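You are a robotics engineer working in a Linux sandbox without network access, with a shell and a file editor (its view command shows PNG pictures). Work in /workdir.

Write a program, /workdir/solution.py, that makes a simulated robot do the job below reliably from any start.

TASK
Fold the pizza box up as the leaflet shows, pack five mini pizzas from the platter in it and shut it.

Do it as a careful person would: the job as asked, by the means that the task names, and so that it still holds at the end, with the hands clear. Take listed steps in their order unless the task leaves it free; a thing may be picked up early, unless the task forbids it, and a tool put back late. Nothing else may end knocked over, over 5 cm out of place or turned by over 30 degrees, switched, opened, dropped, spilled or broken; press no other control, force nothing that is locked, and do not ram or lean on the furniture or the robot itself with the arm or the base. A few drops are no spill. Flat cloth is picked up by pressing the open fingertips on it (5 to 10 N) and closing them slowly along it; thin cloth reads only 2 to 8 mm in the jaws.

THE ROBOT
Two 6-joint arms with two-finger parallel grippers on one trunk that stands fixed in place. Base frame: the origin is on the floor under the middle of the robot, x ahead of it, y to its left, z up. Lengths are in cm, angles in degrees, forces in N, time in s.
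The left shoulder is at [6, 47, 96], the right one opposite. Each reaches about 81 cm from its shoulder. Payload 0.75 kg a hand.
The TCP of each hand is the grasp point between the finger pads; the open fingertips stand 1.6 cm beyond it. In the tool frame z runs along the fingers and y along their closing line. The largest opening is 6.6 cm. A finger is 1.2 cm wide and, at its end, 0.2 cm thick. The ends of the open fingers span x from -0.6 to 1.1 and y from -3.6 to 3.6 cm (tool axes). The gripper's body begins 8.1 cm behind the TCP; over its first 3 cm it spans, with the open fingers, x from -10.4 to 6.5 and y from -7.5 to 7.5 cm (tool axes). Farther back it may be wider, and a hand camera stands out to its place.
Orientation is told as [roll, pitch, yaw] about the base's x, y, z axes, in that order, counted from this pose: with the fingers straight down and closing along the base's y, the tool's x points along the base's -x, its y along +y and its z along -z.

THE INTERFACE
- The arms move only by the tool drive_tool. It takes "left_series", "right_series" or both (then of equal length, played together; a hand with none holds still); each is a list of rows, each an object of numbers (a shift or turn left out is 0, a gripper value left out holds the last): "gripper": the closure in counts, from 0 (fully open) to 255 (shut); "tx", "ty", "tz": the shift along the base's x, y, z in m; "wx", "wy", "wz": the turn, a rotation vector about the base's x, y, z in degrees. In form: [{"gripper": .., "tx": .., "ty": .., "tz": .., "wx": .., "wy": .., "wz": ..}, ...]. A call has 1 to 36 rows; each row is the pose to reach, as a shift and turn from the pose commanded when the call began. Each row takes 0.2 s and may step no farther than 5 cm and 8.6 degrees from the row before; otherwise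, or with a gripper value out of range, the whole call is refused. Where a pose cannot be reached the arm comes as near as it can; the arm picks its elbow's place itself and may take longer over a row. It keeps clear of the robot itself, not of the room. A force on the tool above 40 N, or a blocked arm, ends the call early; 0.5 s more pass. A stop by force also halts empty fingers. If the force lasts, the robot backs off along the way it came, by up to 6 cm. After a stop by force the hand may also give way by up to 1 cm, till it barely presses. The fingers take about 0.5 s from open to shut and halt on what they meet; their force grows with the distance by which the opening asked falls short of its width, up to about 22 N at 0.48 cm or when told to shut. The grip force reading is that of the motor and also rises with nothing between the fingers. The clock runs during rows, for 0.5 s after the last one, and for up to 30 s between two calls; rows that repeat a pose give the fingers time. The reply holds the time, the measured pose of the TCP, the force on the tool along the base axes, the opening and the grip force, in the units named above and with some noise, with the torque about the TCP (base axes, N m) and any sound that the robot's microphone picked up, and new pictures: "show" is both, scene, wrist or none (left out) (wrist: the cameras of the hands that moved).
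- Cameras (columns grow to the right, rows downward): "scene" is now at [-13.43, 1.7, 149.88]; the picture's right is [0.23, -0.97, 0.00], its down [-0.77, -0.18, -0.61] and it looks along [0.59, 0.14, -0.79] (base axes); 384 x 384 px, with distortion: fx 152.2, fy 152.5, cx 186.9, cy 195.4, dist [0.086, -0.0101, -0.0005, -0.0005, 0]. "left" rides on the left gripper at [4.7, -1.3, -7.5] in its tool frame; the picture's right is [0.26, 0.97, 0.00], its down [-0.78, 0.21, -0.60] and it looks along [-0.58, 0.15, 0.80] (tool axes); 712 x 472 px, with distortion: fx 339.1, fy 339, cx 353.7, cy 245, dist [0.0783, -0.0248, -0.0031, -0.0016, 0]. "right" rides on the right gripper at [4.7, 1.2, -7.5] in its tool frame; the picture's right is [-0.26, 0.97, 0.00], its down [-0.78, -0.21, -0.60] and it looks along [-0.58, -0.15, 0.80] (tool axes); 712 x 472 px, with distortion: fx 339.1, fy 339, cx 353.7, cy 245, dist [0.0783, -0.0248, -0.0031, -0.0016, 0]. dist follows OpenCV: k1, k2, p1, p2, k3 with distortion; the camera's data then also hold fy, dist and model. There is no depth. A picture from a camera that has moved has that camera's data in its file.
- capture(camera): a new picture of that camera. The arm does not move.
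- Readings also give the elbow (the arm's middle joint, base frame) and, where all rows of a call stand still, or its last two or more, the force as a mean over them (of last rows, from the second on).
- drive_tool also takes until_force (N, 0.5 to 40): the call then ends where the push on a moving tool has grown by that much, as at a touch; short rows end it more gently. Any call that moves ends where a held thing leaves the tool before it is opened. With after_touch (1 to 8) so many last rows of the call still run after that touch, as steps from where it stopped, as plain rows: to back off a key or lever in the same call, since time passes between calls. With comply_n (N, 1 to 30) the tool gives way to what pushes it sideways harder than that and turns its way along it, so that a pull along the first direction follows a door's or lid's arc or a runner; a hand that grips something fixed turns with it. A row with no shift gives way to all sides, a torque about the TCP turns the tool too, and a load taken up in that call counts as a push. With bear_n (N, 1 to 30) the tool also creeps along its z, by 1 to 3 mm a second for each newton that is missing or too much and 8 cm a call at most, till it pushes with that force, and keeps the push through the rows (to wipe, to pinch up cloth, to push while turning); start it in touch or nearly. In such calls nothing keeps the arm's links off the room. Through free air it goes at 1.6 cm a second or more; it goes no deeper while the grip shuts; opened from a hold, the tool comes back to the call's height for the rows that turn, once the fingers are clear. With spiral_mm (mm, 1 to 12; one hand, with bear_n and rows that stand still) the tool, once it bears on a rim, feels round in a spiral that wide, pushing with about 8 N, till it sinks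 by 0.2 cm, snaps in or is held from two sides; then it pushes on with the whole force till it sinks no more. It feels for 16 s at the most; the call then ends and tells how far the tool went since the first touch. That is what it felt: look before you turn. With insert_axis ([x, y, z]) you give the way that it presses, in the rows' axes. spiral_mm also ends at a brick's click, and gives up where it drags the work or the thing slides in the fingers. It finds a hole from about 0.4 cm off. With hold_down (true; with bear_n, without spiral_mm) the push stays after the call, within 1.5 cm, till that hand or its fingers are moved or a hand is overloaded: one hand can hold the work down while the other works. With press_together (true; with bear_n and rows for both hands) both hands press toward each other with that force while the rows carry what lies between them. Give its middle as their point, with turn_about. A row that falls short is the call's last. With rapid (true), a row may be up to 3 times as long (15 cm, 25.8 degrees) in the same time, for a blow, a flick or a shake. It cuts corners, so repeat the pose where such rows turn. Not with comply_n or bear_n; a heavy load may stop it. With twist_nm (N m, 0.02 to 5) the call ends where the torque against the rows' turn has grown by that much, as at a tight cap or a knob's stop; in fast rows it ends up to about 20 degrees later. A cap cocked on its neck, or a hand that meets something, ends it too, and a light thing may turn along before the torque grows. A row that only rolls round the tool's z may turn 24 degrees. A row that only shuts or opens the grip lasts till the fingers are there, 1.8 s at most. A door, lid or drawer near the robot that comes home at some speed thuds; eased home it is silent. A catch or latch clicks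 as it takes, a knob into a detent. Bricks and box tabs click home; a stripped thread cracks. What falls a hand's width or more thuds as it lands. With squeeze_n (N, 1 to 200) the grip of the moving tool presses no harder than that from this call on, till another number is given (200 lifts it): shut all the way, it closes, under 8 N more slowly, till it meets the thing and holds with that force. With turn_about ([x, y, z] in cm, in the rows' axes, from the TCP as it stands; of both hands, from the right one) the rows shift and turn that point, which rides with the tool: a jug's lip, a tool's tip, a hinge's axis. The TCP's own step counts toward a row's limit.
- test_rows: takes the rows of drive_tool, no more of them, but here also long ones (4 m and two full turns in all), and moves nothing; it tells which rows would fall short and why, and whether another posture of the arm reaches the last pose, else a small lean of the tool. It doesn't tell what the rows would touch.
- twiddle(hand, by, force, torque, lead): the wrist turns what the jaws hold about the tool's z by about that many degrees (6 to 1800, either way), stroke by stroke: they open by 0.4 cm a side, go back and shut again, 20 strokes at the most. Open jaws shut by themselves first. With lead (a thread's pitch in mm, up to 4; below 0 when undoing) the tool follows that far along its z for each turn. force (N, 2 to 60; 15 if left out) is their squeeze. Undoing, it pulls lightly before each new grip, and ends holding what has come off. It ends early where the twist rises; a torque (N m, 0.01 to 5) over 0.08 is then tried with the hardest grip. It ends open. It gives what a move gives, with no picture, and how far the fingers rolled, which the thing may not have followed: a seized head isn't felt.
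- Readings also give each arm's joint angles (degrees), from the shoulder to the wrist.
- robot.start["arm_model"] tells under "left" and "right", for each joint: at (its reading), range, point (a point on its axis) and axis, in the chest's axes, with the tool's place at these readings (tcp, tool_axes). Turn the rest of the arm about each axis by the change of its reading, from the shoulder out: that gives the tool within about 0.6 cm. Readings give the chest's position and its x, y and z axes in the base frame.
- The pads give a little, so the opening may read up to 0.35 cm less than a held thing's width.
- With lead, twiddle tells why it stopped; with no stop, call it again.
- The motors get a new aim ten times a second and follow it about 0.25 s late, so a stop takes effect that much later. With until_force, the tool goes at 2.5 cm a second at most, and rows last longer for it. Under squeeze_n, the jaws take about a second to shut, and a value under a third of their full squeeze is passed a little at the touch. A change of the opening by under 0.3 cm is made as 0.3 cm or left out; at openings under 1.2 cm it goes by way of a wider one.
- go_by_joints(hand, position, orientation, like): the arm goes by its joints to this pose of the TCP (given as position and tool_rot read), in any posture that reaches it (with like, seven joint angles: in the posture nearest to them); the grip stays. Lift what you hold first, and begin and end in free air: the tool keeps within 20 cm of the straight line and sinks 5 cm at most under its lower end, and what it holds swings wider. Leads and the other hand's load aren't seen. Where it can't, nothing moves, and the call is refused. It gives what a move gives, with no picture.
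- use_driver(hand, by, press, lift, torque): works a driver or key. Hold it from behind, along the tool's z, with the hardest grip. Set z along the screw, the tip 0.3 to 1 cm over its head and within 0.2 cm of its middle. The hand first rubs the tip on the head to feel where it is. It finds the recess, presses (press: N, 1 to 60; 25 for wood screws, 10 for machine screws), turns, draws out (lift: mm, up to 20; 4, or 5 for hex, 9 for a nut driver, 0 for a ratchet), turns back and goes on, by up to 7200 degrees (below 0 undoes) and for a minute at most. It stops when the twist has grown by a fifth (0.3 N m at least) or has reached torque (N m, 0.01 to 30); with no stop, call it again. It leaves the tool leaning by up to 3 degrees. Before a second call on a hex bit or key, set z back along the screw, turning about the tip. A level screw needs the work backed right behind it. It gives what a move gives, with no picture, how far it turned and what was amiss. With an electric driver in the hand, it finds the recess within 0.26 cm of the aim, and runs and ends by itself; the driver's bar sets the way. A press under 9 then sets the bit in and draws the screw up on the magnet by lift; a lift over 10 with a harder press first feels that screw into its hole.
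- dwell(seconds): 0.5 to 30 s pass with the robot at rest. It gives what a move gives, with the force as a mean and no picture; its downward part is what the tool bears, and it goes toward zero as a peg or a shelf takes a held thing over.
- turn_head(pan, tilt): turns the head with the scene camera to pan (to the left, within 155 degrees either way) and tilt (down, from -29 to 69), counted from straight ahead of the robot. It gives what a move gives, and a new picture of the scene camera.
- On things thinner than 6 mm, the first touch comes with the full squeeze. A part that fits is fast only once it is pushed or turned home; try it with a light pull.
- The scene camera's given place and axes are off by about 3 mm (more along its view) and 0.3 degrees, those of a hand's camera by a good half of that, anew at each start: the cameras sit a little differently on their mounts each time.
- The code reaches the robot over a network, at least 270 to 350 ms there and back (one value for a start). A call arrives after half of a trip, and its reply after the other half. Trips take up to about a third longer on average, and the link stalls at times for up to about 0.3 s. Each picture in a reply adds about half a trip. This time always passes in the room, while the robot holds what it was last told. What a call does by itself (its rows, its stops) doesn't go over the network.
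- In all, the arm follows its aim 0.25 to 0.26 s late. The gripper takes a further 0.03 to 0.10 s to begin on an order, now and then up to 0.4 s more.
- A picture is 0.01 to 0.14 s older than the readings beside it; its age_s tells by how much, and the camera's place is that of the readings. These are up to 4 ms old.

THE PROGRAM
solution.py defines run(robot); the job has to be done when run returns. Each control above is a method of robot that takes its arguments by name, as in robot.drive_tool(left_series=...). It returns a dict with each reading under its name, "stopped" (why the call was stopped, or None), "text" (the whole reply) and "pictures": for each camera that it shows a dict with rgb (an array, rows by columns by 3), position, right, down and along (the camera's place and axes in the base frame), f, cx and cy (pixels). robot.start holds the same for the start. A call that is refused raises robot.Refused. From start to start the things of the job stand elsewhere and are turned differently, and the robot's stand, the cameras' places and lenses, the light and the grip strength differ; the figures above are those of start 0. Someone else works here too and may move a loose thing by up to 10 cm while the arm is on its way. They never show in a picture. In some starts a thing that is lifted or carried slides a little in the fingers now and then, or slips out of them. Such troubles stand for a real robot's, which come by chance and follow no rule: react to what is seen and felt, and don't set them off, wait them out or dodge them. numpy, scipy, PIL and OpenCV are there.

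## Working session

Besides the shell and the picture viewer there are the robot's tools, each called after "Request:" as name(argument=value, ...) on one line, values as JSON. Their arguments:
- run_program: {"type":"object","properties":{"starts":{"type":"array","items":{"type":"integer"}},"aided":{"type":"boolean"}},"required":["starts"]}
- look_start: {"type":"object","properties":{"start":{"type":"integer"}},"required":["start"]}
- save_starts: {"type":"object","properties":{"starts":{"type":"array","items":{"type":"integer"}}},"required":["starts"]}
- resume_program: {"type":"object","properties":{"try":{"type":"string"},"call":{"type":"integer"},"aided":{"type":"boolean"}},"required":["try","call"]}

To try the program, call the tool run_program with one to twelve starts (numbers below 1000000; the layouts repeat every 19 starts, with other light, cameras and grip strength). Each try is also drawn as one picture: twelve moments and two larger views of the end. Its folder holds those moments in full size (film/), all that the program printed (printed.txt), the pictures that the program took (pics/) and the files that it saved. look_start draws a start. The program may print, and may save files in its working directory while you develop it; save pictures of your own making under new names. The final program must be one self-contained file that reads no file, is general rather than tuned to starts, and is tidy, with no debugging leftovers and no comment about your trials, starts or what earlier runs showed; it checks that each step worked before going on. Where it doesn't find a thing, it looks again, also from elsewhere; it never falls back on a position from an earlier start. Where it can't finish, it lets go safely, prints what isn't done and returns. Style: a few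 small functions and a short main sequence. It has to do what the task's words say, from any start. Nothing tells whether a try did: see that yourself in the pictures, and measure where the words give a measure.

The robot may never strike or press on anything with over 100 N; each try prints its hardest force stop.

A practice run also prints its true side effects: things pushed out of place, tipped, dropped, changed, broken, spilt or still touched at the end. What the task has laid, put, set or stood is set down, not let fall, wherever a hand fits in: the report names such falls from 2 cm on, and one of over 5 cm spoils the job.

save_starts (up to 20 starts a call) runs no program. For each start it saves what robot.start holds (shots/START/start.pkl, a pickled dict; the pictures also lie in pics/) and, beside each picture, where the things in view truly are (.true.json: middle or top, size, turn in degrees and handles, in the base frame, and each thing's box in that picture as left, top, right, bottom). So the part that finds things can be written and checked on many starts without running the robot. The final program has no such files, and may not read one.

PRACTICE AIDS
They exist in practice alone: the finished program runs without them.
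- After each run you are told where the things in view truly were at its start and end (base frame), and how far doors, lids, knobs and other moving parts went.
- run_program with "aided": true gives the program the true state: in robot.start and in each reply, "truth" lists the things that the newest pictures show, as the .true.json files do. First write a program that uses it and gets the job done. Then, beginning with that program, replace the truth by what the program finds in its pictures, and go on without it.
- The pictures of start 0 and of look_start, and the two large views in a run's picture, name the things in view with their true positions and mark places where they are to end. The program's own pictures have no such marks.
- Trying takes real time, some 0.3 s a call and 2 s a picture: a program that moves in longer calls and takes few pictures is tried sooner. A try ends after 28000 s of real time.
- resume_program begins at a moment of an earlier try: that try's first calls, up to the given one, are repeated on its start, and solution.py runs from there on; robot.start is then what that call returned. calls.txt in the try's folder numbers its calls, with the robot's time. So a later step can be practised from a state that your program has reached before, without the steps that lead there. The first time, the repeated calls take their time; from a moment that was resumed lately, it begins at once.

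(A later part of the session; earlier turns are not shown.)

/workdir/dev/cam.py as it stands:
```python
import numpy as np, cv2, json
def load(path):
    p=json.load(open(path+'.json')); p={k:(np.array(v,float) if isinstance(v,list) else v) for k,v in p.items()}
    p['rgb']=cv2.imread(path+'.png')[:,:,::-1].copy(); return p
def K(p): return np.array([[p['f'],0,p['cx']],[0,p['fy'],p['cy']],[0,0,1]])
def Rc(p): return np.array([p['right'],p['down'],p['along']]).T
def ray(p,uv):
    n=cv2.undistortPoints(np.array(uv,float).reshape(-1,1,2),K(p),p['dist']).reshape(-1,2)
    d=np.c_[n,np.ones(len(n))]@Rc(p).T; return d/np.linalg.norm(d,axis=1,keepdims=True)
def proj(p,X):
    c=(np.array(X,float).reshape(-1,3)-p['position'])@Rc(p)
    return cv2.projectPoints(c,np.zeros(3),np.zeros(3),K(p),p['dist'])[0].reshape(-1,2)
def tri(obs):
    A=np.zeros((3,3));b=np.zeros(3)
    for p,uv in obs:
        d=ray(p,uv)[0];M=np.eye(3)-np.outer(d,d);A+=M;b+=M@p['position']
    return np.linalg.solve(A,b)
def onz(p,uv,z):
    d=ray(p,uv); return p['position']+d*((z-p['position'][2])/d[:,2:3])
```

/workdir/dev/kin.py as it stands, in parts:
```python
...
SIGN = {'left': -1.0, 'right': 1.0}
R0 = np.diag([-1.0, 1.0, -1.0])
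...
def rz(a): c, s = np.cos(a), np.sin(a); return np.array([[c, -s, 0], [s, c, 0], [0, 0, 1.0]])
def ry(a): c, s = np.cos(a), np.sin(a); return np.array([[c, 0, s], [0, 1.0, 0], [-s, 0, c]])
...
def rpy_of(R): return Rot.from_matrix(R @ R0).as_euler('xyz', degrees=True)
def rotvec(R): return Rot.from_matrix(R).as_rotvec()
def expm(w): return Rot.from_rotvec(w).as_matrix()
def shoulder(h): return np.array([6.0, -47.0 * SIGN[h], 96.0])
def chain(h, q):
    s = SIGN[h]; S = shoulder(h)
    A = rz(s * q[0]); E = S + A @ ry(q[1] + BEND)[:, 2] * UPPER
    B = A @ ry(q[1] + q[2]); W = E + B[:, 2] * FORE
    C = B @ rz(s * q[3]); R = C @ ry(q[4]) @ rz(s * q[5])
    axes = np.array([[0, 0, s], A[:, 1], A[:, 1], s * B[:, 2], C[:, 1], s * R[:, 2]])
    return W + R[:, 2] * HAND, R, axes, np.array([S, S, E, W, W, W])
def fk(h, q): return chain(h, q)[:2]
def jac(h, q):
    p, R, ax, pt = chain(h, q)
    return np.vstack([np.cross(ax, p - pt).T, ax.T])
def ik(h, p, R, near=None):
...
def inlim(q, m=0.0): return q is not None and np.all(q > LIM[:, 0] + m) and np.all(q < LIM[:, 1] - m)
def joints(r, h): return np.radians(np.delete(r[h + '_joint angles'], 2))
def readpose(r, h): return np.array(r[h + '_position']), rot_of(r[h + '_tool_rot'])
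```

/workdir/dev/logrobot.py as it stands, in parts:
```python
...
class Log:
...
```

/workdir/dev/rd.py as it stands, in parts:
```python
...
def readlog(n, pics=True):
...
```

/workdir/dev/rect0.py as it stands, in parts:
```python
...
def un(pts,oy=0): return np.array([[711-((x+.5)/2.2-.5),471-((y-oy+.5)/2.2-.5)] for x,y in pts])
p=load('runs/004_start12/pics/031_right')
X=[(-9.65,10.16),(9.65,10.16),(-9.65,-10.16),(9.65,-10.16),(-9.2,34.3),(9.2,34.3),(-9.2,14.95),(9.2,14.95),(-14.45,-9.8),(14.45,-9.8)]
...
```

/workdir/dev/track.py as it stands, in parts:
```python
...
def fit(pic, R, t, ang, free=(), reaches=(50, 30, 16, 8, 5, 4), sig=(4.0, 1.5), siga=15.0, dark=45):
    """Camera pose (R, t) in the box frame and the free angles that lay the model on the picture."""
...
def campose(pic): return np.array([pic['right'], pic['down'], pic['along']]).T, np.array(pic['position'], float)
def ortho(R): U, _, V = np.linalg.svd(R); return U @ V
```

View /workdir/tmp/a.png

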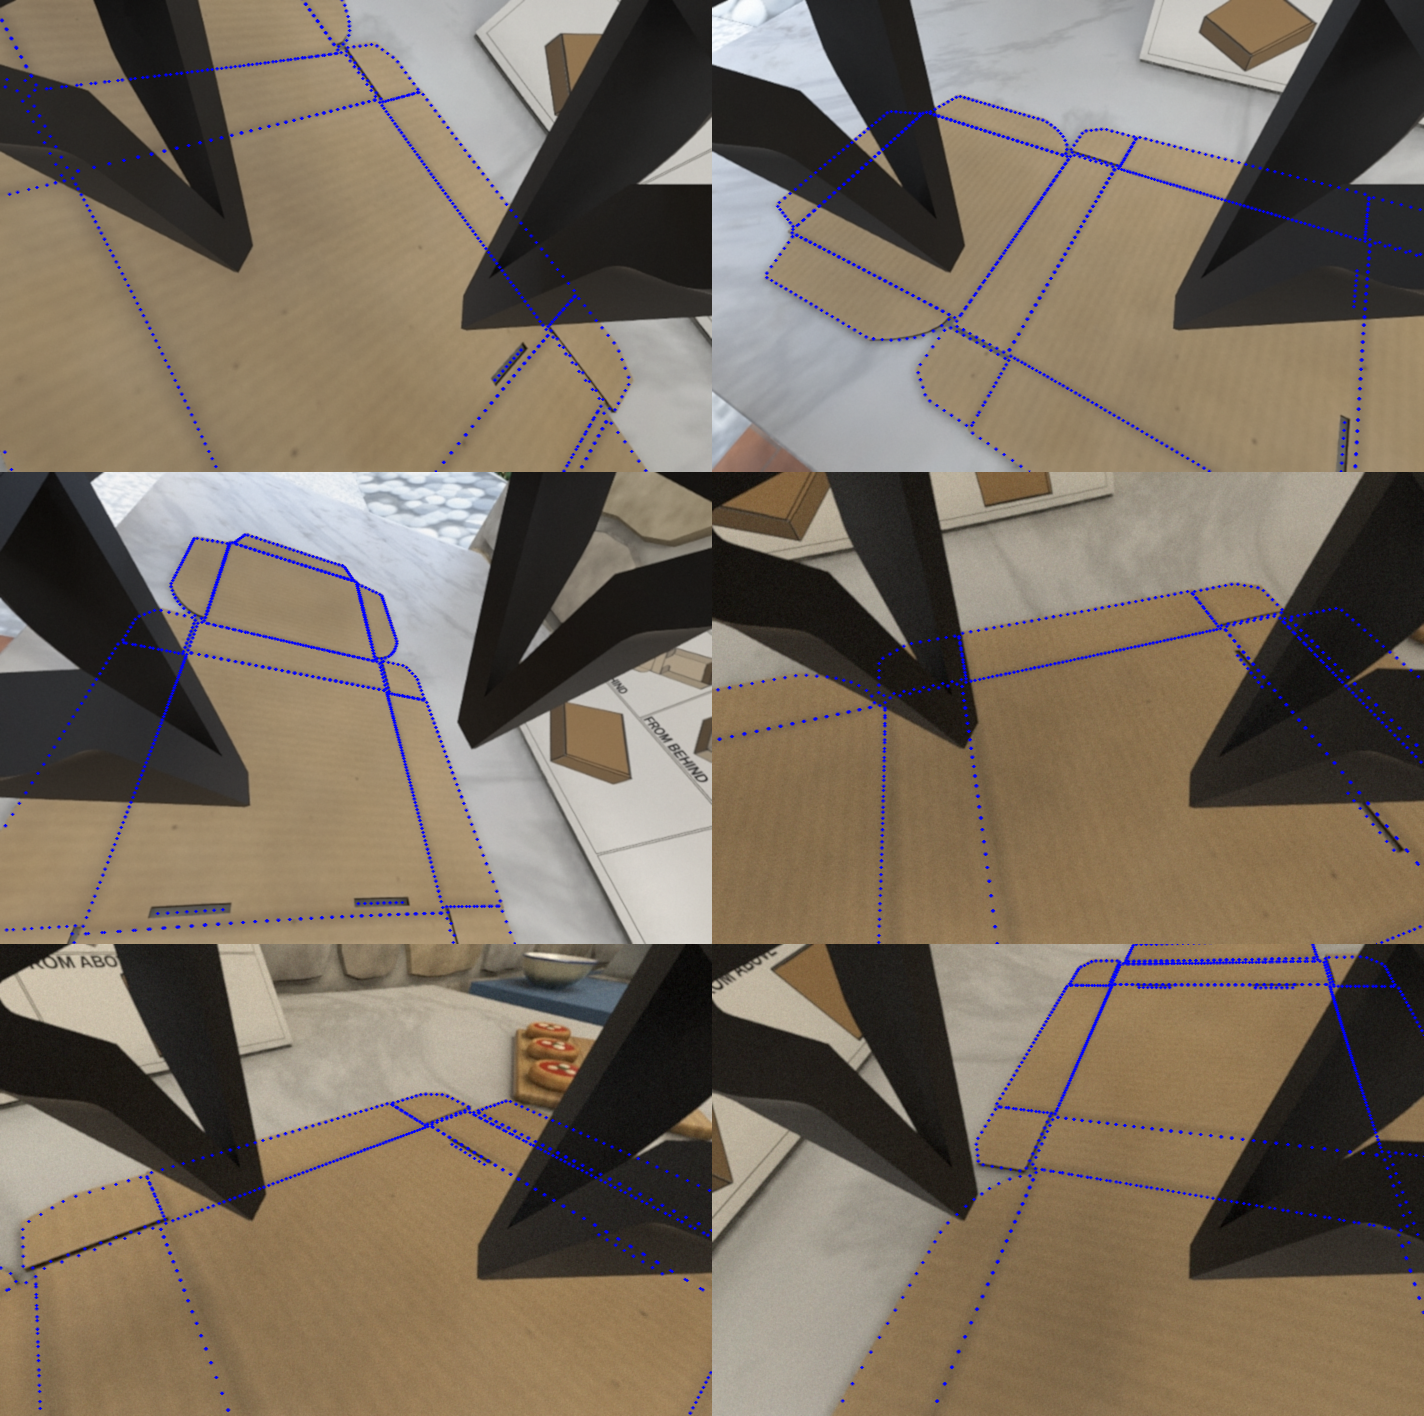

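```bash
cd /workdir; cat > dev/an3.py <<'EOF'
import sys; sys.path.insert(0,'dev')
from kin import *; from box import *
import pickle, collections
np.set_printoptions(precision=2,suppress=True,linewidth=200)
out=pickle.load(open('tmp/an2.pkl','rb'))
G=collections.defaultdict(list)
for o in out:
    i=o['info']
    for k,r,kd in zip(i['k'],i['r'],i['kind']):
        s=SAMPLES[k]; G[NAMES[int(s[0])],int(s[5]),int(kd)].append((-r,s[1],s[2]))
for k in sorted(G):
    g=np.array(G[k])
    if len(g)>40 and abs(np.median(g[:,0]))>0.05: print(k,len(g),'out',round(np.median(g[:,0]),2),'mad',round(np.median(abs(g[:,0]-np.median(g[:,0]))),2),'at',g[:,1:].mean(0))
for run in ['005_start12','005_start15']:
  for h in SIGN:
    O=[o for o in out if o['run']==run and o['h']==h and o['info']['good']>45]
    for model in ['joint','joint+grav','joint+grav+back','joint+grav+tool']:
        A=[];b=[];W=[]
        for o in O:
            J=jac(h,o['q']); p,R,ax,pt=chain(h,o['q'])
            cols=[J]
            if 'grav' in model:
                g=np.array([0,0,-1.]); W_=pt[3]; com=W_+R[:,2]*10
                tw=np.cross(com-pt,g)
                tau=(ax*tw).sum(1); tau[:3]+= (ax[:3]*np.cross((pt[2]+pt[3])/2-pt[:3],g)).sum(1)*0.7
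                cols.append((J*tau/np.array([1,50,30,10,10,10]))[:,1:5])
            if 'back' in model: cols.append(J*np.sign(o['dq']))
            if 'tool' in model: cols.append(np.block([[R*20,R*0],[R*0,R]])*0.5)
            A.append(np.hstack(cols)); b.append(np.r_[o['dp'],rotvec(o['D'])])
        A=np.array(A);b=np.array(b); w=np.array([5,5,5,150,150,150.])
        M=(A*w[None,:,None]).reshape(-1,A.shape[2]); y=(b*w).ravel()
        x=np.linalg.solve(M.T@M+np.eye(M.shape[1])/np.radians(2)**2,M.T@y); r=b-A@x
        print(run,h,model,np.degrees(x),'res',r[:,:3].std(0),np.degrees(r[:,3:].std(0)))
EOF
timeout 100 python3 dev/an3.py
```

```text
('back', 1, 1) 561 out -0.18 mad 0.04 at [ 0.67 14.96]
('back', 2, 3) 62 out 0.14 mad 0.05 at [-9.65 12.65]
('base', 0, 1) 823 out 0.1 mad 0.15 at [ 9.65 -0.11]
('base', 1, 1) 541 out -0.1 mad 0.13 at [ 0.37 10.16]
('base', 2, 1) 164 out -0.1 mad 0.16 at [-9.65 -0.07]
('base', 3, 1) 547 out -0.11 mad 0.09 at [  1.2  -10.16]
('front', 2, 3) 44 out 0.11 mad 0.06 at [ -9.75 -12.45]
('front', 3, 1) 494 out -0.16 mad 0.04 at [  1.18 -14.96]
('front', 3, 3) 100 out -0.06 mad 0.04 at [  0.5  -14.96]
('inner', 1, 3) 123 out -0.07 mad 0.04 at [  1.73 -15.64]
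('lid', 0, 0) 63 out 0.08 mad 0.08 at [ 9.2  33.35]
('lid', 0, 1) 759 out 0.15 mad 0.16 at [ 9.2  23.27]
('lid', 2, 1) 245 out 0.19 mad 0.12 at [-9.2  25.08]
('lid', 3, 3) 466 out -0.06 mad 0.06 at [ 0.28 14.96]
('side+', 0, 1) 122 out 0.14 mad 0.14 at [12.04 -9.83]
('side+', 0, 3) 83 out -0.06 mad 0.05 at [12.15 -9.83]
('side+', 2, 3) 92 out -0.06 mad 0.04 at [12.13  9.83]
('side-', 0, 1) 68 out 0.19 mad 0.07 at [-11.76   9.83]
('side-', 2, 1) 57 out 0.21 mad 0.03 at [-12.06  -9.83]
('top', 3, 1) 275 out 0.19 mad 0.03 at [  0.36 -15.64]
('wing+', 2, 0) 128 out -0.13 mad 0.04 at [11.95 17.5 ]
('wing-', 3, 0) 58 out -0.15 mad 0.05 at [-11.96  17.51]
('wing-', 6, 1) 152 out 0.1 mad 0.08 at [-9.2  24.86]
005_start12 left joint [ 0.53  0.56 -0.78 -1.77  1.54 -2.57] res [0.15 0.17 0.08] [0.15 0.18 0.19]
005_start12 left joint+grav [ 0.53  0.79 -0.84 -1.75  1.52 -2.57 -0.18  0.04  0.31  0.2 ] res [0.15 0.17 0.08] [0.16 0.17 0.18]
005_start12 left joint+grav+back [ 0.53  0.76 -0.52 -1.76  1.51 -2.56 -0.15 -0.23  0.27  0.31  0.01 -0.05 -0.05 -0.01  0.05  0.  ] res [0.15 0.17 0.07] [0.16 0.18 0.18]
005_start12 left joint+grav+tool [ 0.35  0.88 -0.88 -1.71  1.56 -2.21 -0.23  0.02  0.28  0.18  0.38 -1.32  0.07 -0.09  0.03  1.1 ] res [0.08 0.09 0.07] [0.16 0.16 0.18]
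005_start12 right joint [-0.02 -1.1   1.71  1.73 -2.64 -1.89] res [0.13 0.19 0.09] [0.2  0.24 0.24]
005_start12 right joint+grav [-0.02 -1.37  0.4   1.7  -2.47 -1.88  0.14  0.99  0.68 -0.83] res [0.12 0.18 0.07] [0.26 0.19 0.22]
005_start12 right joint+grav+back [-0.01 -1.26  0.45  1.69 -2.43 -1.88  0.08  0.96  0.79 -1.03 -0.    0.01 -0.01  0.03 -0.05 -0.04] res [0.12 0.18 0.07] [0.27 0.19 0.22]
005_start12 right joint+grav+tool [-0.04 -1.23  0.34  1.71 -2.4  -1.53  0.11  0.9   0.73 -0.74  0.32  0.42 -0.01  0.04 -0.02 -0.77] res [0.11 0.18 0.08] [0.26 0.19 0.21]
005_start15 left joint [-1.01 -0.37  0.24  2.52  0.33 -3.61] res [0.23 0.17 0.15] [0.34 0.42 0.47]
005_start15 left joint+grav [-1.01 -0.26  0.34  2.52  0.2  -3.6  -0.08 -0.1   0.15  1.12] res [0.22 0.17 0.15] [0.33 0.42 0.47]
005_start15 left joint+grav+back [-1.01 -0.09  0.45  2.52  0.16 -3.6  -0.21 -0.19 -0.13  1.28 -0.    0.01 -0.04 -0.05  0.03  0.03] res [0.22 0.17 0.15] [0.32 0.42 0.47]
005_start15 left joint+grav+tool [-0.92  0.06 -0.03  2.58  0.51 -2.85 -0.1  -0.12  0.37  1.03  0.9   0.46 -0.37 -0.39 -0.56  1.42] res [0.17 0.17 0.17] [0.28 0.38 0.44]
005_start15 right joint [ 1.29 -1.06  1.81 -1.98 -3.06  2.06] res [0.12 0.18 0.09] [0.13 0.2  0.2 ]
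005_start15 right joint+grav [ 1.29 -1.15  1.42 -1.96 -3.06  2.06  0.05  0.29  0.28  0.01] res [0.12 0.18 0.09] [0.14 0.21 0.19]
005_start15 right joint+grav+back [ 1.29 -0.98  1.62 -1.96 -3.07  2.06 -0.05  0.14  0.32  0.16  0.04  0.01 -0.03  0.02  0.01 -0.03] res [0.11 0.18 0.09] [0.14 0.2  0.2 ]
005_start15 right joint+grav+tool [ 1.22 -1.02  1.12 -1.99 -2.8   1.61  0.04  0.27  0.32 -0.    0.46  1.07  0.32  0.01 -0.25  0.81] res [0.1  0.12 0.08] [0.12 0.19 0.18]
```

```bash
cd /workdir
python3 - <<'EOF'
import sys; sys.path.insert(0,'dev')
from cam import *
d='runs/004_start12/pics/'
ims=[]
for n in ['014_left','016_left']:
    im=cv2.imread(d+n+'.png'); im=(255*(im/255.)**0.45).astype(np.uint8); im=cv2.resize(im,None,fx=2,fy=2,interpolation=cv2.INTER_CUBIC)
    p=dict(position=np.array([4.7,-1.3,-7.5]),right=np.array([.26,.966,0]),down=np.array([-.777,.208,-.595]),along=np.array([-.575,.154,.804]),f=339.1,fy=339,cx=353.7,cy=245,dist=np.array([0.0783,-0.0248,-0.0031,-0.0016,0]))
    y=3.3 if n=='014_left' else 0
    for s in (-1,1):
      for z in np.arange(-6,1.7,1.0)+0.6:
        for x in (-2,-1,-.6,0,.6,1,2):
            u,v=proj(p,[x,s*y,z])[0]*2; cv2.circle(im,(int(u),int(v)),2,(0,0,255) if x else (0,255,0),-1)
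        cv2.putText(im,'%.1f'%z,(int(u),int(v)),0,0.4,(0,255,255))
    ims.append(im)
cv2.imwrite('tmp/a.png',np.vstack(ims))
EOF
```

```text
(no output)
```

View /workdir/tmp/a.png

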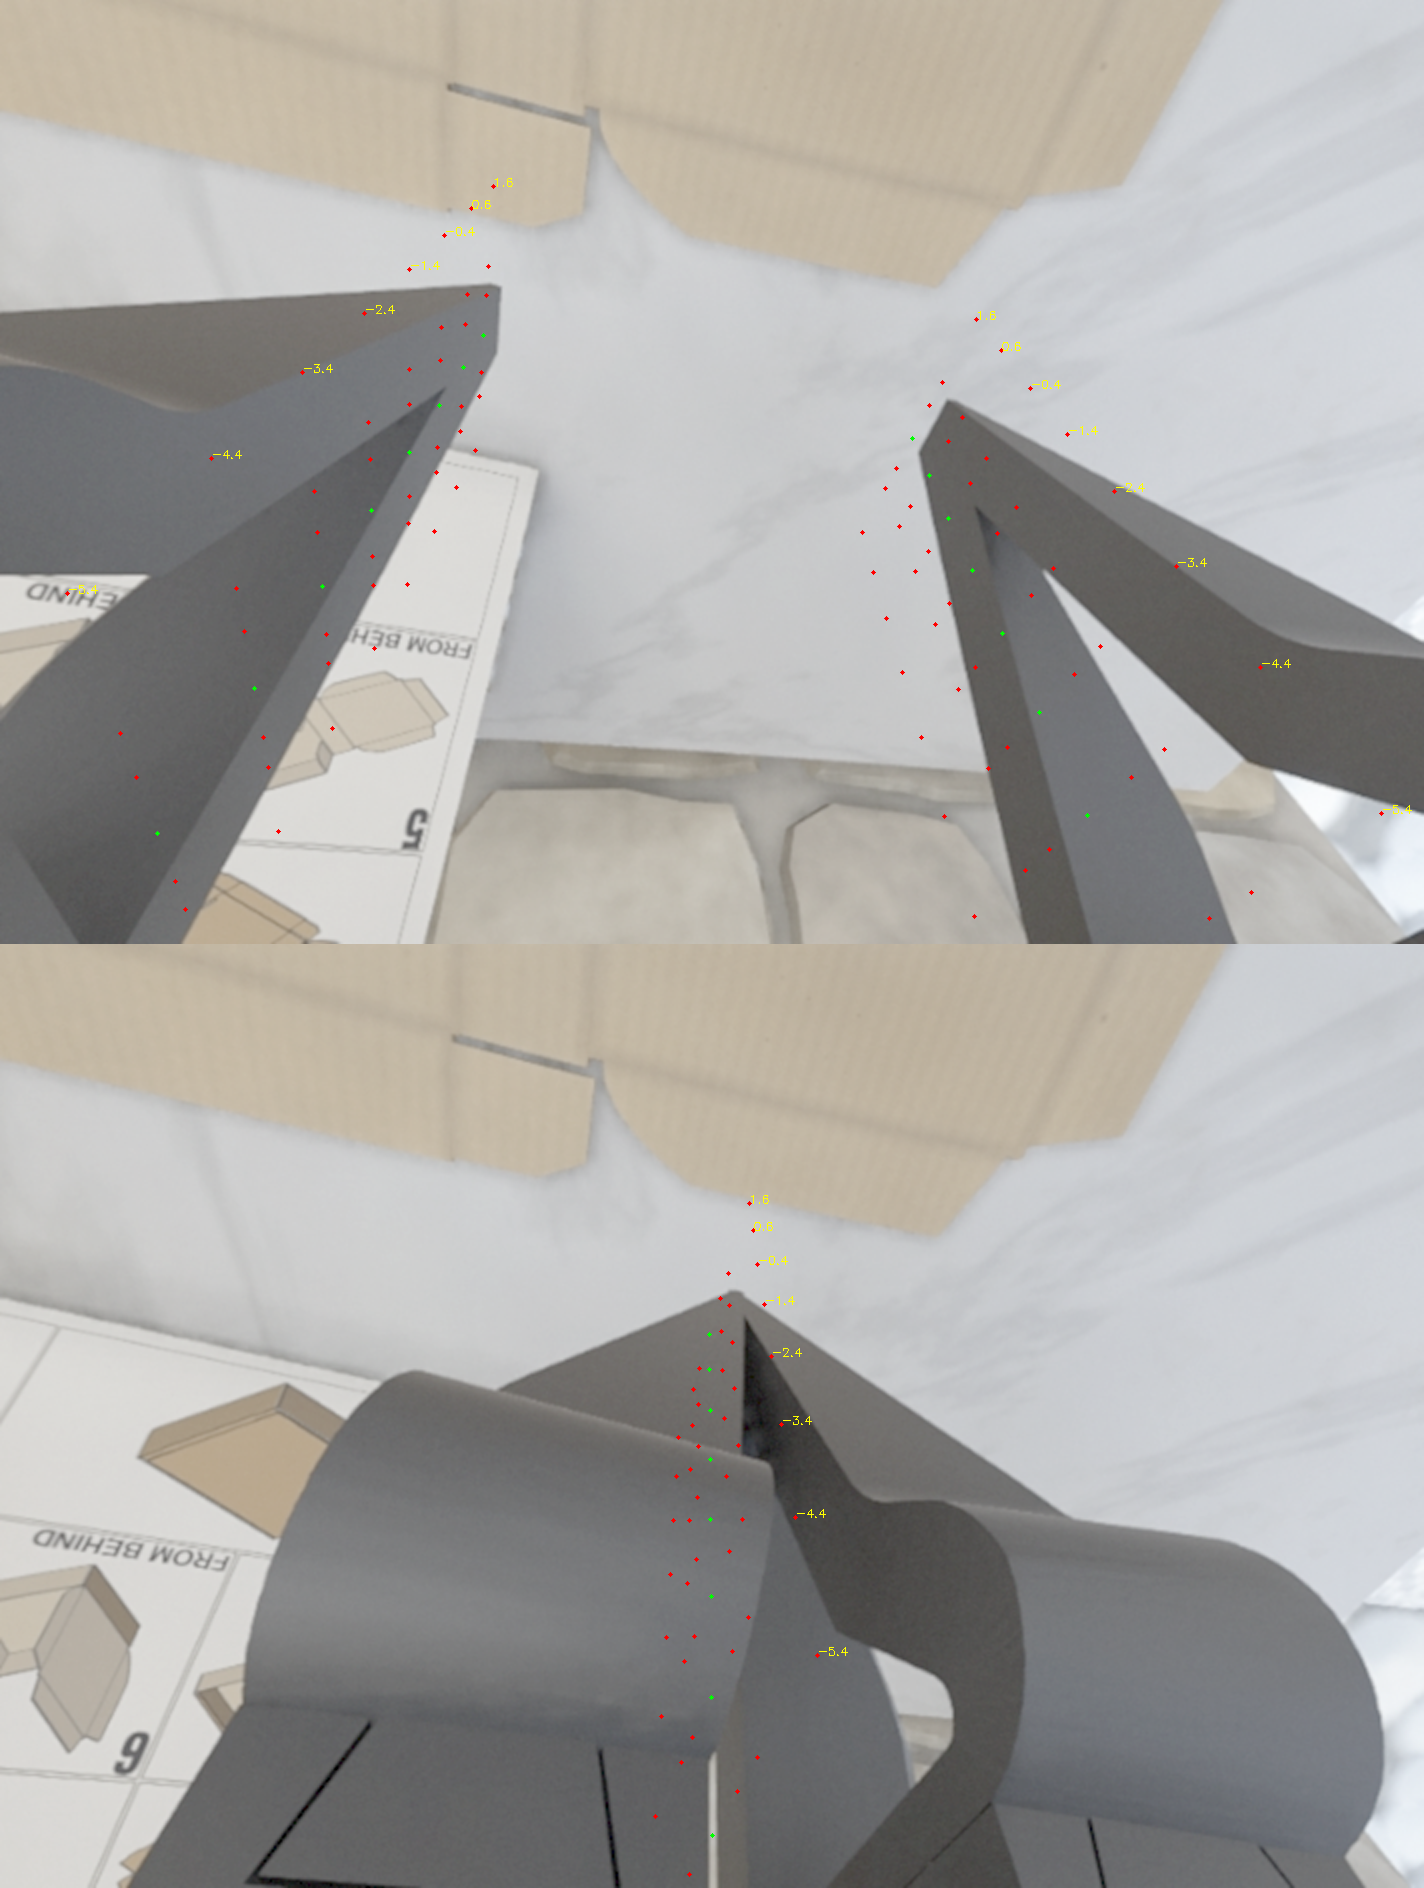

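```bash
cd /workdir; cat > dev/an4.py <<'EOF'
import sys; sys.path.insert(0,'dev')
from kin import *; from rd import *; from cam import *
np.set_printoptions(precision=3,suppress=True,linewidth=200)
p=dict(position=np.array([4.7,-1.5,-7.5]),right=np.array([.26,.966,0]),down=np.array([-.777,.208,-.595]),along=np.array([-.575,.154,.804]),f=339.1,fy=339,cx=353.7,cy=245,dist=np.array([0.0783,-0.0248,-0.0031,-0.0016,0]))
def ony(uv,y):
    d=ray(p,np.array(uv)/2); return p['position']+d*((y-p['position'][1])/d[:,1:2])
print('left inner',ony([(500,287),(497,352),(380,340),(220,410),(180,943)],-3.3))
print('right inner',ony([(948,400),(920,452),(1100,510),(1260,628),(1028,943)],3.3))
A=ony([(948,400),(1260,628)],3.3); n=np.cross(A[1]-A[0],[0,1,0])
for uv in [(492,284),(250,299),(0,312),(1200,525),(1423,640)]:
    d=ray(p,np.array(uv)/2)[0]; print('outer',p['position']+d*((A[0]-p['position'])@n)/(d@n))
def grav(h,q):
    p,R,ax,pt=chain(h,q); g=np.array([0,0,-1.]); tau=np.zeros(6)
    for m,c,k in [(0.8,(pt[1]+pt[2])/2,2),(0.9,(pt[2]*0.45+pt[3]*0.55),3),(0.75,pt[3]+R[:,2]*8,6)]:
        tau[:k]+=m*0.0981*(ax*np.cross(c-pt,g)).sum(1)[:k]
    return tau
for run in ['005_start12','005_start15']:
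  L=readlog(run,False)
  for h in SIGN:
    E=[];D=[];G=[]
    for e in L:
        n=e['note']
        if 'q' in n and n['h']==h:
            r=e['rep']; q=joints(r,h); p_,R=readpose(r,h); qr=ik(h,p_,R,q)
            E.append(np.degrees(n['q']-qr)); D.append(np.degrees(n['q']-n['q0'])); G.append(grav(h,q))
    E,D,G=map(np.array,(E,D,G))
    for j in (1,2,4):
        ok=np.abs(D[:,j])>1.9; s=np.sign(D[:,j])
        for A in (np.c_[G[:,j],s],np.c_[G[:,j],s,s*G[:,j],s*0+1]):
            x=np.linalg.lstsq(A[ok],E[ok,j],rcond=None)[0]
            print(run,h,j,x,np.std(E[ok,j]-A[ok]@x).round(2),end=' | ')
        print(G[:,j].mean().round(2),G[:,j].std().round(2))
EOF
timeout 100 python3 dev/an4.py
```

```text
left inner [[ 0.834 -3.3    1.413]
 [-0.19  -3.3    1.554]
 [ 1.947 -3.3   -2.659]
 [ 2.47  -3.3   -4.592]
 [-0.629 -3.3   -5.712]]
right inner [[ 0.768  3.3    1.58 ]
 [-0.183  3.3    1.561]
 [ 1.647  3.3   -2.174]
 [ 2.064  3.3   -4.053]
 [-1.597  3.3   -4.754]]
outer [ 0.762 -3.445  1.608]
outer [ 1.546 -4.631 -1.802]
outer [ 1.903 -5.199 -3.352]
outer [ 1.565  4.647 -1.884]
outer [ 1.971  5.159 -3.648]
005_start12 left 1 [-0.151  0.678] 0.13 | 005_start12 left 1 [-0.143 -0.064  0.117 -0.091] 0.08 | 6.43 0.84
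005_start12 left 2 [-0.124  0.329] 0.16 | 005_start12 left 2 [-0.144  0.544 -0.069  0.057] 0.16 | 3.11 0.28
005_start12 left 4 [-0.129  0.185] 0.2 | 005_start12 left 4 [0.061 0.124 0.876 0.037] 0.19 | 0.08 0.08
005_start12 right 1 [-0.142  0.916] 0.21 | 005_start12 right 1 [ 0.024  0.483  0.043 -1.473] 0.19 | 8.74 0.61
005_start12 right 2 [-0.166  0.368] 0.38 | 005_start12 right 2 [-0.62  -0.79   0.304  1.697] 0.38 | 3.68 0.14
005_start12 right 4 [-0.179  0.175] 0.26 | 005_start12 right 4 [-0.785  0.424 -1.885 -0.032] 0.22 | 0.15 0.1
005_start15 left 1 [-0.143  0.808] 0.16 | 005_start15 left 1 [-0.174 -0.004  0.122  0.152] 0.12 | 6.85 1.01
005_start15 left 2 [-0.152  0.481] 0.22 | 005_start15 left 2 [-0.333  0.295  0.052  0.585] 0.22 | 3.2 0.25
005_start15 left 4 [-0.008  0.171] 0.21 | 005_start15 left 4 [ 0.509  0.167  0.257 -0.056] 0.21 | 0.08 0.06
005_start15 right 1 [-0.146  0.942] 0.18 | 005_start15 right 1 [-0.22   1.255 -0.034  0.651] 0.18 | 8.54 0.59
005_start15 right 2 [-0.16   0.408] 0.3 | 005_start15 right 2 [ 0.151  1.376 -0.264 -1.136] 0.3 | 3.6 0.13
005_start15 right 4 [0.315 0.245] 0.25 | 005_start15 right 4 [-1.729  0.304 -1.516  0.194] 0.21 | 0.09 0.07
```

```bash
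cd /workdir
cat > dev/arm.py <<'EOF'
from kin import *
from track import *
OPEN = 6.6
class Trouble(Exception): pass

def gravity(h, q):
    p, R, ax, pt = chain(h, q); tau = np.zeros(6)
    for m, c, k in ((0.8, (pt[1] + pt[2]) / 2, 2), (0.9, pt[2] * 0.45 + pt[3] * 0.55, 3), (0.75, pt[3] + R[:, 2] * 8, 6)):
        tau[:k] += m * 0.0981 * (ax[:, 1] * (c - pt)[:, 0] - ax[:, 0] * (c - pt)[:, 1])[:k]
    return tau

class Arm:
    def __init__(self, name, start):
        self.name, self.cal, self.way, self.gap = name, np.zeros(14), np.zeros(6), OPEN
        self.soft, self.trim, self.seen = np.ones((2, 6)), np.zeros(6), []
        self.read(start); self.goal = self.q.copy(); self.cmd = fk(name, self.q + self.lead(self.q))
    def read(self, r):
        h = self.name; near = joints(r, h); q = ik(h, *readpose(r, h), near)
        self.q = near if q is None or np.abs(q - near).max() > 0.02 else q
        self.force, self.width = np.array(r[h + '_ft_force']), r[h + '_grip_width']
    def bias(self, q, cal=None):
        cal = self.cal if cal is None else cal; g = gravity(self.name, q)
        return cal[:6] + np.array([0, 0, cal[12] * (g[2] - 3.3), 0, cal[13] * g[4], 0])
    def pose(self, q=None):
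        q = self.q if q is None else q
        return fk(self.name, q + self.bias(q))
    def solve(self, p, R, near=None):
        q = ik(self.name, p, R, self.goal if near is None else near)
        return None if q is None else q - self.bias(q)
    def lead_parts(self, q, way):
        g = gravity(self.name, q)
        return np.radians([-0.148 * g * [0, 1, 1, 0, 0, 0], way * (np.abs(g) * [0, 0.112, 0.125, 0, 0, 0] + [0.1, 0, 0, 0.2, 0.19, 0.2])])
    def lead(self, q):
        return (self.lead_parts(q, self.way) * self.soft).sum(0) + self.trim
    def camera(self, pic, q, cal=None):
        cal = self.cal if cal is None else cal
        p0, R0_ = fk(self.name, q); p1, R1 = fk(self.name, q + self.bias(q, cal)); Rc, tc = campose(pic)
        return R1 @ expm(cal[9:12]) @ R0_.T @ ortho(Rc), p1 + R1 @ (R0_.T @ (tc - p0) + cal[6:9])

class Rig:
    def __init__(self, robot):
        self.robot, self.last = robot, robot.start
        self.arms = {h: Arm(h, robot.start) for h in SIGN}
    def take(self, r):
        self.last = r
        for a in self.arms.values():
            if a.name + '_position' in r: a.read(r)
        return r
    def sync(self, a, p, R):
        r = self.take(self.robot.go_by_joints(hand=a.name, position=[float(x) for x in p], orientation=[float(x) for x in rpy_of(R)]))
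        a.cmd, a.goal, a.trim = (np.array(p, float), R), a.q.copy(), np.zeros(6)
    def play(self, plans, **kw):
        """plans: arm -> [(joints, gap)], one entry for each row."""
        n = max(len(p) for p in plans.values()); poses = {}
        for a, plan in plans.items():
            poses[a] = []
            for q, gap in plan + plan[-1:] * (n - len(plan)):
                a.way = np.clip(a.way + (q - a.goal) / np.radians(0.12), -1, 1); a.goal = q
                a.gap = a.gap if gap is None else gap
                poses[a].append((*fk(a.name, q + a.lead(q)), a.gap))
        show = kw.pop('show', 'none')
        for i in range(0, n, 36):
            series = {}
            for a in plans:
                (pc, Rc), part = a.cmd, poses[a][i:i + 36]
                series[a.name + '_series'] = [dict(zip(('gripper', 'tx', 'ty', 'tz', 'wx', 'wy', 'wz'), map(float, (
                    np.clip(255 * (1 - gap / OPEN), 0, 255), *(p - pc) / 100, *np.degrees(rotvec(R @ Rc.T)))))) for p, R, gap in part]
            r = self.take(self.robot.drive_tool(**series, show=show if i + 36 >= n else 'none', **kw))
            for a in plans: a.cmd = poses[a][i:i + 36][-1][:2]
            if r['stopped']:
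                for a in plans: a.goal, a.way = a.q.copy(), a.way * 0; a.cmd = fk(a.name, a.q + a.lead(a.q))
                print('stopped:', r['stopped']); break
        return r

def line(a, poses, step=1.0, turn=5.0, start=None):
    """Rows through poses (p, R, gap or None), in straight lines."""
    q = a.goal if start is None else start; p0, R0_ = a.pose(q); plan = []
    for p, R, gap in poses:
        w = rotvec(R @ R0_.T); n = max(1, int(np.ceil(max(np.linalg.norm(p - p0) / step, np.degrees(np.linalg.norm(w)) / turn) - 1e-3)))
        for k in range(1, n + 1):
            q = a.solve(p0 + (p - p0) * k / n, expm(w * k / n) @ R0_, q)
            if not inlim(q): raise Trouble('%s hand cannot reach %s' % (a.name, np.round(p)))
            plan.append((q, gap))
        p0, R0_ = p, R
    return plan

def swing(a, q1, gap=None, start=None):
    q0 = a.goal if start is None else start
    P = [fk(a.name, q0 + (q1 - q0) * s) for s in np.linspace(0, 1, 11)]
    d = max(max(np.linalg.norm(x[0] - y[0]) / 2.8, np.degrees(np.linalg.norm(rotvec(x[1] @ y[1].T))) / 6.0) for x, y in zip(P, P[1:]))
    n = max(1, int(np.ceil(d * 10)))
    return [(q0 + (q1 - q0) * k / n, gap) for k in range(1, n + 1)]

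def learn(a):
    """Refit how far the joints sag and stick, from a free move that has just ended."""
    a.seen.append((a.lead_parts(a.goal, a.way), ik(a.name, *a.cmd, a.goal) - a.q))
    for j in (1, 2):
        A = np.array([s[0][:, j] for s in a.seen]) / np.radians(0.2); y = np.array([s[1][j] for s in a.seen]) / np.radians(0.2)
        a.soft[:, j] = np.linalg.solve(A.T @ A + np.eye(2) * 25, A.T @ y + 25)

def tool(az, tilt, roll=0.0):
    """Fingers leaning by tilt from straight down toward azimuth az; at roll 0 the camera is underneath."""
    return rz(np.radians(az)) @ ry(-np.radians(tilt)) @ rz(np.radians(roll)) @ R0

def calibrate(rig, shots, box):
    """shots: (arm, joints, picture, fitted R, fitted t, information). box: x, y, z, yaw."""
    from scipy.optimize import least_squares
    arms = list(rig.arms.values())
    sd = np.r_[np.radians([1, 1, 1, 2.5, 2.5, 2.5]), [0.2] * 3, np.radians([0.2] * 3), np.radians([0.1, 0.5])]
    def res(x):
        B = rz(x[3]); out = [(x[:4] - box) / [2, 2, 0.4, 0.1]]
        cal = {a: x[4 + 14 * i:18 + 14 * i] for i, a in enumerate(arms)}
        for a, q, pic, R, t, W in shots:
            Rc, tc = a.camera(pic, q, cal[a])
            out.append(W @ np.r_[rotvec(B.T @ Rc @ R.T), B.T @ (tc - x[:3]) - t])
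        return np.concatenate(out + [cal[a] / sd for a in arms])
    s = least_squares(res, np.r_[box, np.zeros(28)], loss='soft_l1', f_scale=2.5, x_scale=np.r_[1, 1, 1, 0.02, sd, sd], max_nfev=25)
    for i, a in enumerate(arms): a.cal = s.x[4 + 14 * i:18 + 14 * i]
    return s.x[:4], s.fun[4:-28].reshape(-1, 6)

def weight(cov):
    floor = np.diag(np.r_[[np.radians(0.08)] * 3, [0.04] * 3] ** 2)
    return np.linalg.cholesky(np.linalg.inv(cov[:6, :6] + floor)).T
EOF
cat > dev/devlib.py <<'EOF'
np.set_printoptions(precision=2, suppress=True, linewidth=200)
SHORT = {'left side': 'side-', 'right side': 'side+', 'left front ear': 'fear-', 'right front ear': 'fear+', 'left back ear': 'bear-', 'right back ear': 'bear+',
         'front wall': 'front', 'wall top': 'top', 'inner wall': 'inner', 'back wall': 'back', 'lid': 'lid', 'lid flap': 'flap', 'left lid wing': 'wing-', 'right lid wing': 'wing+'}
def tangles(r): return {SHORT[t['name'][10:]]: t['now'] for t in r.get('truth') or [] if t['name'][10:] in SHORT}
def tbox(r):
    T = {t['name']: t for t in r.get('truth') or []}
    if 'pizza box' not in T: return None
    b = T['pizza box']
    return np.array([*b['centre'][:2], b['centre'][2] - 0.1, np.radians(b['yaw'])]), b['tilt']
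def W(box, p): return box[:3] + rz(box[3]) @ np.array(p, float)
def Bx(box, p): return rz(box[3]).T @ (p - box[:3])
def report(rig, box, tag=''):
    r = rig.last; tb = tbox(r); s = tag + ' |'
    for a in rig.arms.values():
        p, R = a.pose(); g, Rg = a.pose(a.goal); tip = np.array([0.3, 0, 1.6])
        s += ' %s tip %s err %s F %s w %.1f|' % (a.name[0], Bx(box, p + R @ tip), Bx(box, p + R @ tip) - Bx(box, g + Rg @ tip), np.round(a.force), a.width)
    if tb: s += ' box %s %.0f t%s' % (Bx(box, tb[0][:3]), np.degrees(tb[0][3] - box[3]), tb[1])
    print(rig.robot.n - 1, s, {k: round(v) for k, v in tangles(r).items() if abs(v) > 0.6}, r.get('sound') or '', flush=True)
def devcal(rig, box):
    L, Rr = rig.arms['left'], rig.arms['right']; shots = []
    for a, s in ((L, 1), (Rr, -1)): rig.sync(a, [30, 32 * s, 102], R0)
    for a, s in ((L, 1), (Rr, -1)):
        for u, v, z, tilt, roll in ((0, 14, 19, 15, 0), (6, 8, 14, 10, 60), (-6, 6, 14, 20, -50), (3, 2, 9, 35, 15), (2, 10, 12, 5, 110), (-3, 10, 16, 25, -20)):
            p = W(box, [u, v * s, z]); d = p - shoulder(a.name)
            for extra in (0, 10, 20, 30):
                q = a.solve(p, tool(np.degrees(np.arctan2(d[1], d[0])), tilt + extra, roll * s))
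                if inlim(q) and q[2] > 0.5: break
            else: continue
            plan = swing(a, q); r = rig.play({a: plan + plan[-1:]}, show='wrist'); learn(a)
            pic = r['pictures'][a.name]; Rc, tc = a.camera(pic, a.q); B = rz(box[3])
            R, t, _, info = fit(pic, B.T @ Rc, B.T @ (tc - box[:3]), {})
            if info['good'] > 40: shots.append((a, a.q.copy(), pic, R, t, weight(info['cov'])))
        rig.play({a: swing(a, a.solve(np.array([30, 28 * s, 98.]), tool(-40 * s, 10)))})
    box, res = calibrate(rig, shots, box)
    print('box', box, np.degrees(box[3]), 'res', np.sqrt((res ** 2).mean(1)))
    for a in (L, Rr): print(np.degrees(a.cal[:6]), a.cal[6:9], np.degrees(a.cal[9:]), a.soft[:, 1:3].ravel())
    return box
def save(rig, box, name):
    pickle.dump((box, {h: dict(vars(a)) for h, a in rig.arms.items()}), open(name, 'wb'))
EOF
cat > dev/build.sh <<'EOF'
#!/bin/bash
cd /workdir/dev; cat kin.py box.py track.py arm.py logrobot.py devlib.py "$@" | grep -v -E '^from (kin|box|track|arm) import' > ../solution.py; cd ..; python3 -c "import solution"
EOF
chmod +x dev/build.sh
cat > dev/exp2.py <<'EOF'
def tip_pose(box, p, R, tip=(0.3, 0, 1.6), gap=0.0):
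    return W(box, p) - R @ np.array(tip, float), R, gap
def run(robot):
    robot = Log(robot, 900); rig = Rig(robot); L, Rr = rig.arms['left'], rig.arms['right']
    box = devcal(rig, tbox(robot.start)[0]); yaw = np.degrees(box[3])
    def go(a, poses, tag, step=1.0, show='none', **kw):
        rig.play({a: line(a, poses, step)}, show=show, **kw); report(rig, box, tag)
    Rl = tool(yaw - 90, 30); Rt = tool(yaw + 90, 35)
    rig.play({L: swing(L, L.solve(*tip_pose(box, [0, 4, 5], Rl)[:2]), 0.0), Rr: swing(Rr, Rr.solve(*tip_pose(box, [0, -22.5, 5], Rt)[:2]), 0.0)}, show='both'); report(rig, box, 'above')
    for z in (1.5, 0.8, 0.3, -0.3, -1.0): go(L, [tip_pose(box, [0, 4, z], Rl)], 'L z %.1f' % z)
    for z in (1.5, 0.6, 0.2, -0.2, -0.5): go(Rr, [tip_pose(box, [0, -22, z], Rt)], 'R z %.1f' % z)
    for v in (-21, -20.3, -19.6): go(Rr, [tip_pose(box, [0, v, -0.3], Rt)], 'R v %.1f' % v, 0.5, 'wrist')
    for a in (5, 15, 30, 45, 60):
        c, s = np.cos(np.radians(a)), np.sin(np.radians(a))
        go(Rr, [tip_pose(box, [0, -15.64 - 3.8 * c, 0.1 + 3.8 * s], Rt)], 'R a %d' % a, 0.4, 'wrist')
    go(Rr, [tip_pose(box, [0, -24, 4], Rt)], 'back', 1, 'both')
EOF
dev/build.sh exp2.py
```

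```text
(no output)
```

Request:
run_program(starts=[15], aided=true)

```text
start 15: the program ran to its end; ended at 95 s after 36 calls; force stops 4, the hardest at 52 N; side effects: pizza box is still touched; picture: runs/006_start15/film.png
truly, at the start (base frame, cm): pizza box middle [36.1, 2.5, 74.1], turned -1.0 degrees; mini pizza middle [52.4, -38.0, 76.0], turned 131.0 degrees; pizza box inside top [36.1, 2.6, 74.3], turned -1.0 degrees; mini pizza middle [43.6, -23.4, 76.0], turned -149.0 degrees; mini pizza middle [43.0, -38.7, 76.0], turned 61.0 degrees; mini pizza middle [48.0, -30.7, 76.0], turned -9.0 degrees; mini pizza middle [38.6, -31.3, 76.0], turned -79.0 degrees; pizza box left side middle [24.1, 2.6, 74.1], turned to 0.0 degrees (shut 90.0, open 0.0); pizza box left front ear middle [23.9, -10.1, 74.1], turned to -0.0 degrees (shut 90.0, open 0.0); pizza box front wall middle [36.0, -10.1, 74.1], turned to -0.0 degrees (shut 90.0, open 0.0); pizza box wall top middle [35.9, -12.8, 74.1], turned to 0.0 degrees (shut 90.0, open 0.0); pizza box inner wall middle [35.9, -15.5, 74.1], turned to 0.0 degrees (shut 90.0, open 0.0); pizza box left back ear middle [24.3, 15.2, 74.1], turned to 0.0 degrees (shut 90.0, open 0.0); pizza box back wall middle [36.3, 15.1, 74.1], turned to -0.0 degrees (shut 90.0, open 0.0); pizza box right side middle [48.2, 2.3, 74.1], turned to 0.0 degrees (shut 90.0, open 0.0); pizza box right front ear middle [48.0, -10.4, 74.1], turned to -0.0 degrees (shut 90.0, open 0.0)
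truly, at the end (base frame, cm): pizza box middle [36.2, 2.7, 74.2], turned -2.0 degrees; mini pizza middle [52.4, -38.2, 76.0], turned 131.0 degrees; pizza box inside top [36.2, 2.9, 74.3], turned -2.0 degrees; mini pizza middle [43.7, -23.6, 76.0], turned -149.0 degrees; mini pizza middle [43.0, -38.9, 76.0], turned 61.0 degrees; mini pizza middle [38.6, -31.5, 76.0], turned -79.0 degrees; pizza box inner wall middle [35.7, -15.3, 74.2], turned to 0.0 degrees (shut 90.0, open 0.0); pizza box back wall middle [36.5, 15.3, 74.1], turned to -0.0 degrees (shut 90.0, open 0.0); pizza box wall top middle [35.8, -12.6, 74.2], turned to -0.0 degrees (shut 90.0, open 0.0); pizza box right side middle [48.2, 2.4, 74.2], turned to 0.0 degrees (shut 90.0, open 0.0); pizza box left side middle [24.1, 3.1, 74.2], turned to 0.0 degrees (shut 90.0, open 0.0); pizza box front wall middle [35.8, -9.8, 74.2], turned to 0.0 degrees (shut 90.0, open 0.0); platter middle [44.4, -33.1, 74.6], turned -149.0 degrees; pizza box left back ear middle [24.5, 15.6, 74.2], turned to 0.0 degrees (shut 90.0, open 0.0); pizza box right front ear middle [47.9, -10.3, 74.2], turned to 0.0 degrees (shut 90.0, open 0.0); pizza box left front ear middle [23.8, -9.7, 74.2], turned to 0.0 degrees (shut 90.0, open 0.0)
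truly, parts that move: pizza box left side turns from 90 (shut) to 0 (open) degrees: 0 at the start, 0 to 0 on the way, 0 at the end; pizza box left front ear turns from 90 (shut) to 0 (open) degrees: -0 at the start, -0 to -0 on the way, 0 at the end; pizza box front wall turns from 90 (shut) to 0 (open) degrees: -0 at the start, -0 to -0 on the way, 0 at the end; pizza box wall top turns from 90 (shut) to 0 (open) degrees: 0 at the start, 0 to 0 on the way, -0 at the end; pizza box inner wall turns from 90 (shut) to 0 (open) degrees: 0 at the start, 0 to 0 on the way, 0 at the end; pizza box left back ear turns from 90 (shut) to 0 (open) degrees: 0 at the start, 0 to 0 on the way, 0 at the end; pizza box back wall turns from 90 (shut) to 0 (open) degrees: -0 at the start, -0 to -0 on the way, -0 at the end; pizza box right side turns from 90 (shut) to 0 (open) degrees: 0 at the start, 0 to 0 on the way, 0 at the end
ed its limit at 44 N (the readings are from after the stop); the commanded pose is now the measured one
27 R z -0.5 | l tip [0.51 3.48 0.65] err [ 0.5  -0.52  1.65] F [ 1. -0.  2.] w 0.0| r tip [  0.17 -21.96   0.49] err [0. 0. 0.] F [2. 2. 1.] w 0.0| box [ 0.23 -0.73  0.1 ] -0 t0 {} 
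stopped: stopped in row 3 (right hand): the force on the tool passed its limit at 52 N (the readings are from after the stop); the commanded pose is now the measured one
28 R v -21.0 | l tip [0.5  3.48 0.64] err [ 0.5  -0.52  1.64] F [-1.  1.  1.] w 0.0| r tip [  0.26 -21.96   0.47] err [0. 0. 0.] F [-1.  0.  1.] w 0.0| box [ 0.23 -0.73  0.1 ] -0 t0 {} 
stopped: stopped in row 4 (right hand): the force on the tool passed its limit at 45 N (the readings are from after the stop); the commanded pose is now the measured one
29 R v -20.3 | l tip [0.5  3.48 0.65] err [ 0.5  -0.52  1.65] F [-0.  1.  1.] w 0.0| r tip [  0.38 -21.84   0.49] err [0. 0. 0.] F [-1. -0.  3.] w 0.0| box [ 0.23 -0.73  0.1 ] -0 t0 {} 
stopped: stopped in row 5 (right hand): the force on the tool passed its limit at 44 N (the readings are from after the stop); the commanded pose is now the measured one
30 R v -19.6 | l tip [0.51 3.47 0.64] err [ 0.51 -0.53  1.64] F [-0.  1.  1.] w 0.0| r tip [  0.68 -21.57   0.47] err [0. 0. 0.] F [-1. -0.  1.] w 0.0| box [ 0.23 -0.73  0.1 ] -0 t0 {} 
31 R a 5 | l tip [0.51 3.46 0.64] err [ 0.51 -0.54  1.64] F [ 0. -0.  0.] w 0.0| r tip [  1.12 -21.22   0.48] err [ 1.12 -1.8   0.05] F [-11. -20.  24.] w 0.0| box [ 0.23 -0.73  0.2 ] -0 t0 {} 
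32 R a 15 | l tip [0.51 3.46 0.64] err [ 0.51 -0.54  1.64] F [0. 0. 0.] w 0.0| r tip [ -0.1  -19.48   0.84] err [-0.09 -0.17 -0.24] F [ 1.  0. -5.] w 0.0| box [-0.08 -0.03  0.2 ] -1 t0 {} 
33 R a 30 | l tip [0.51 3.46 0.64] err [ 0.51 -0.54  1.64] F [-0. -0. -1.] w 0.0| r tip [ -0.06 -19.23   1.72] err [-0.06 -0.29 -0.28] F [ 1. -1. -5.] w 0.0| box [-0.08 -0.03  0.2 ] -1 t0 {} 
34 R a 45 | l tip [0.52 3.46 0.64] err [ 0.52 -0.54  1.64] F [0. 1. 0.] w 0.0| r tip [ -0.1  -18.6    2.58] err [-0.1  -0.27 -0.21] F [-1. -1. -4.] w 0.0| box [-0.08 -0.03  0.2 ] -1 t0 {} 
35 R a 60 | l tip [0.52 3.46 0.64] err [ 0.52 -0.54  1.64] F [-0.  0.  0.] w 0.0| r tip [ -0.24 -17.76   3.11] err [-0.24 -0.22 -0.28] F [-1. -0. -4.] w 0.0| box [-0.08 -0.03  0.2 ] -1 t0 {} 
36 back | l tip [0.52 3.46 0.64] err [ 0.52 -0.54  1.64] F [ 0. -0.  0.] w 0.0| r tip [ -0.02 -24.1    3.77] err [-0.02 -0.1  -0.23] F [ 4.  2. -5.] w 0.0| box [-0.08 -0.03  0.2 ] -1 t0 {}
```

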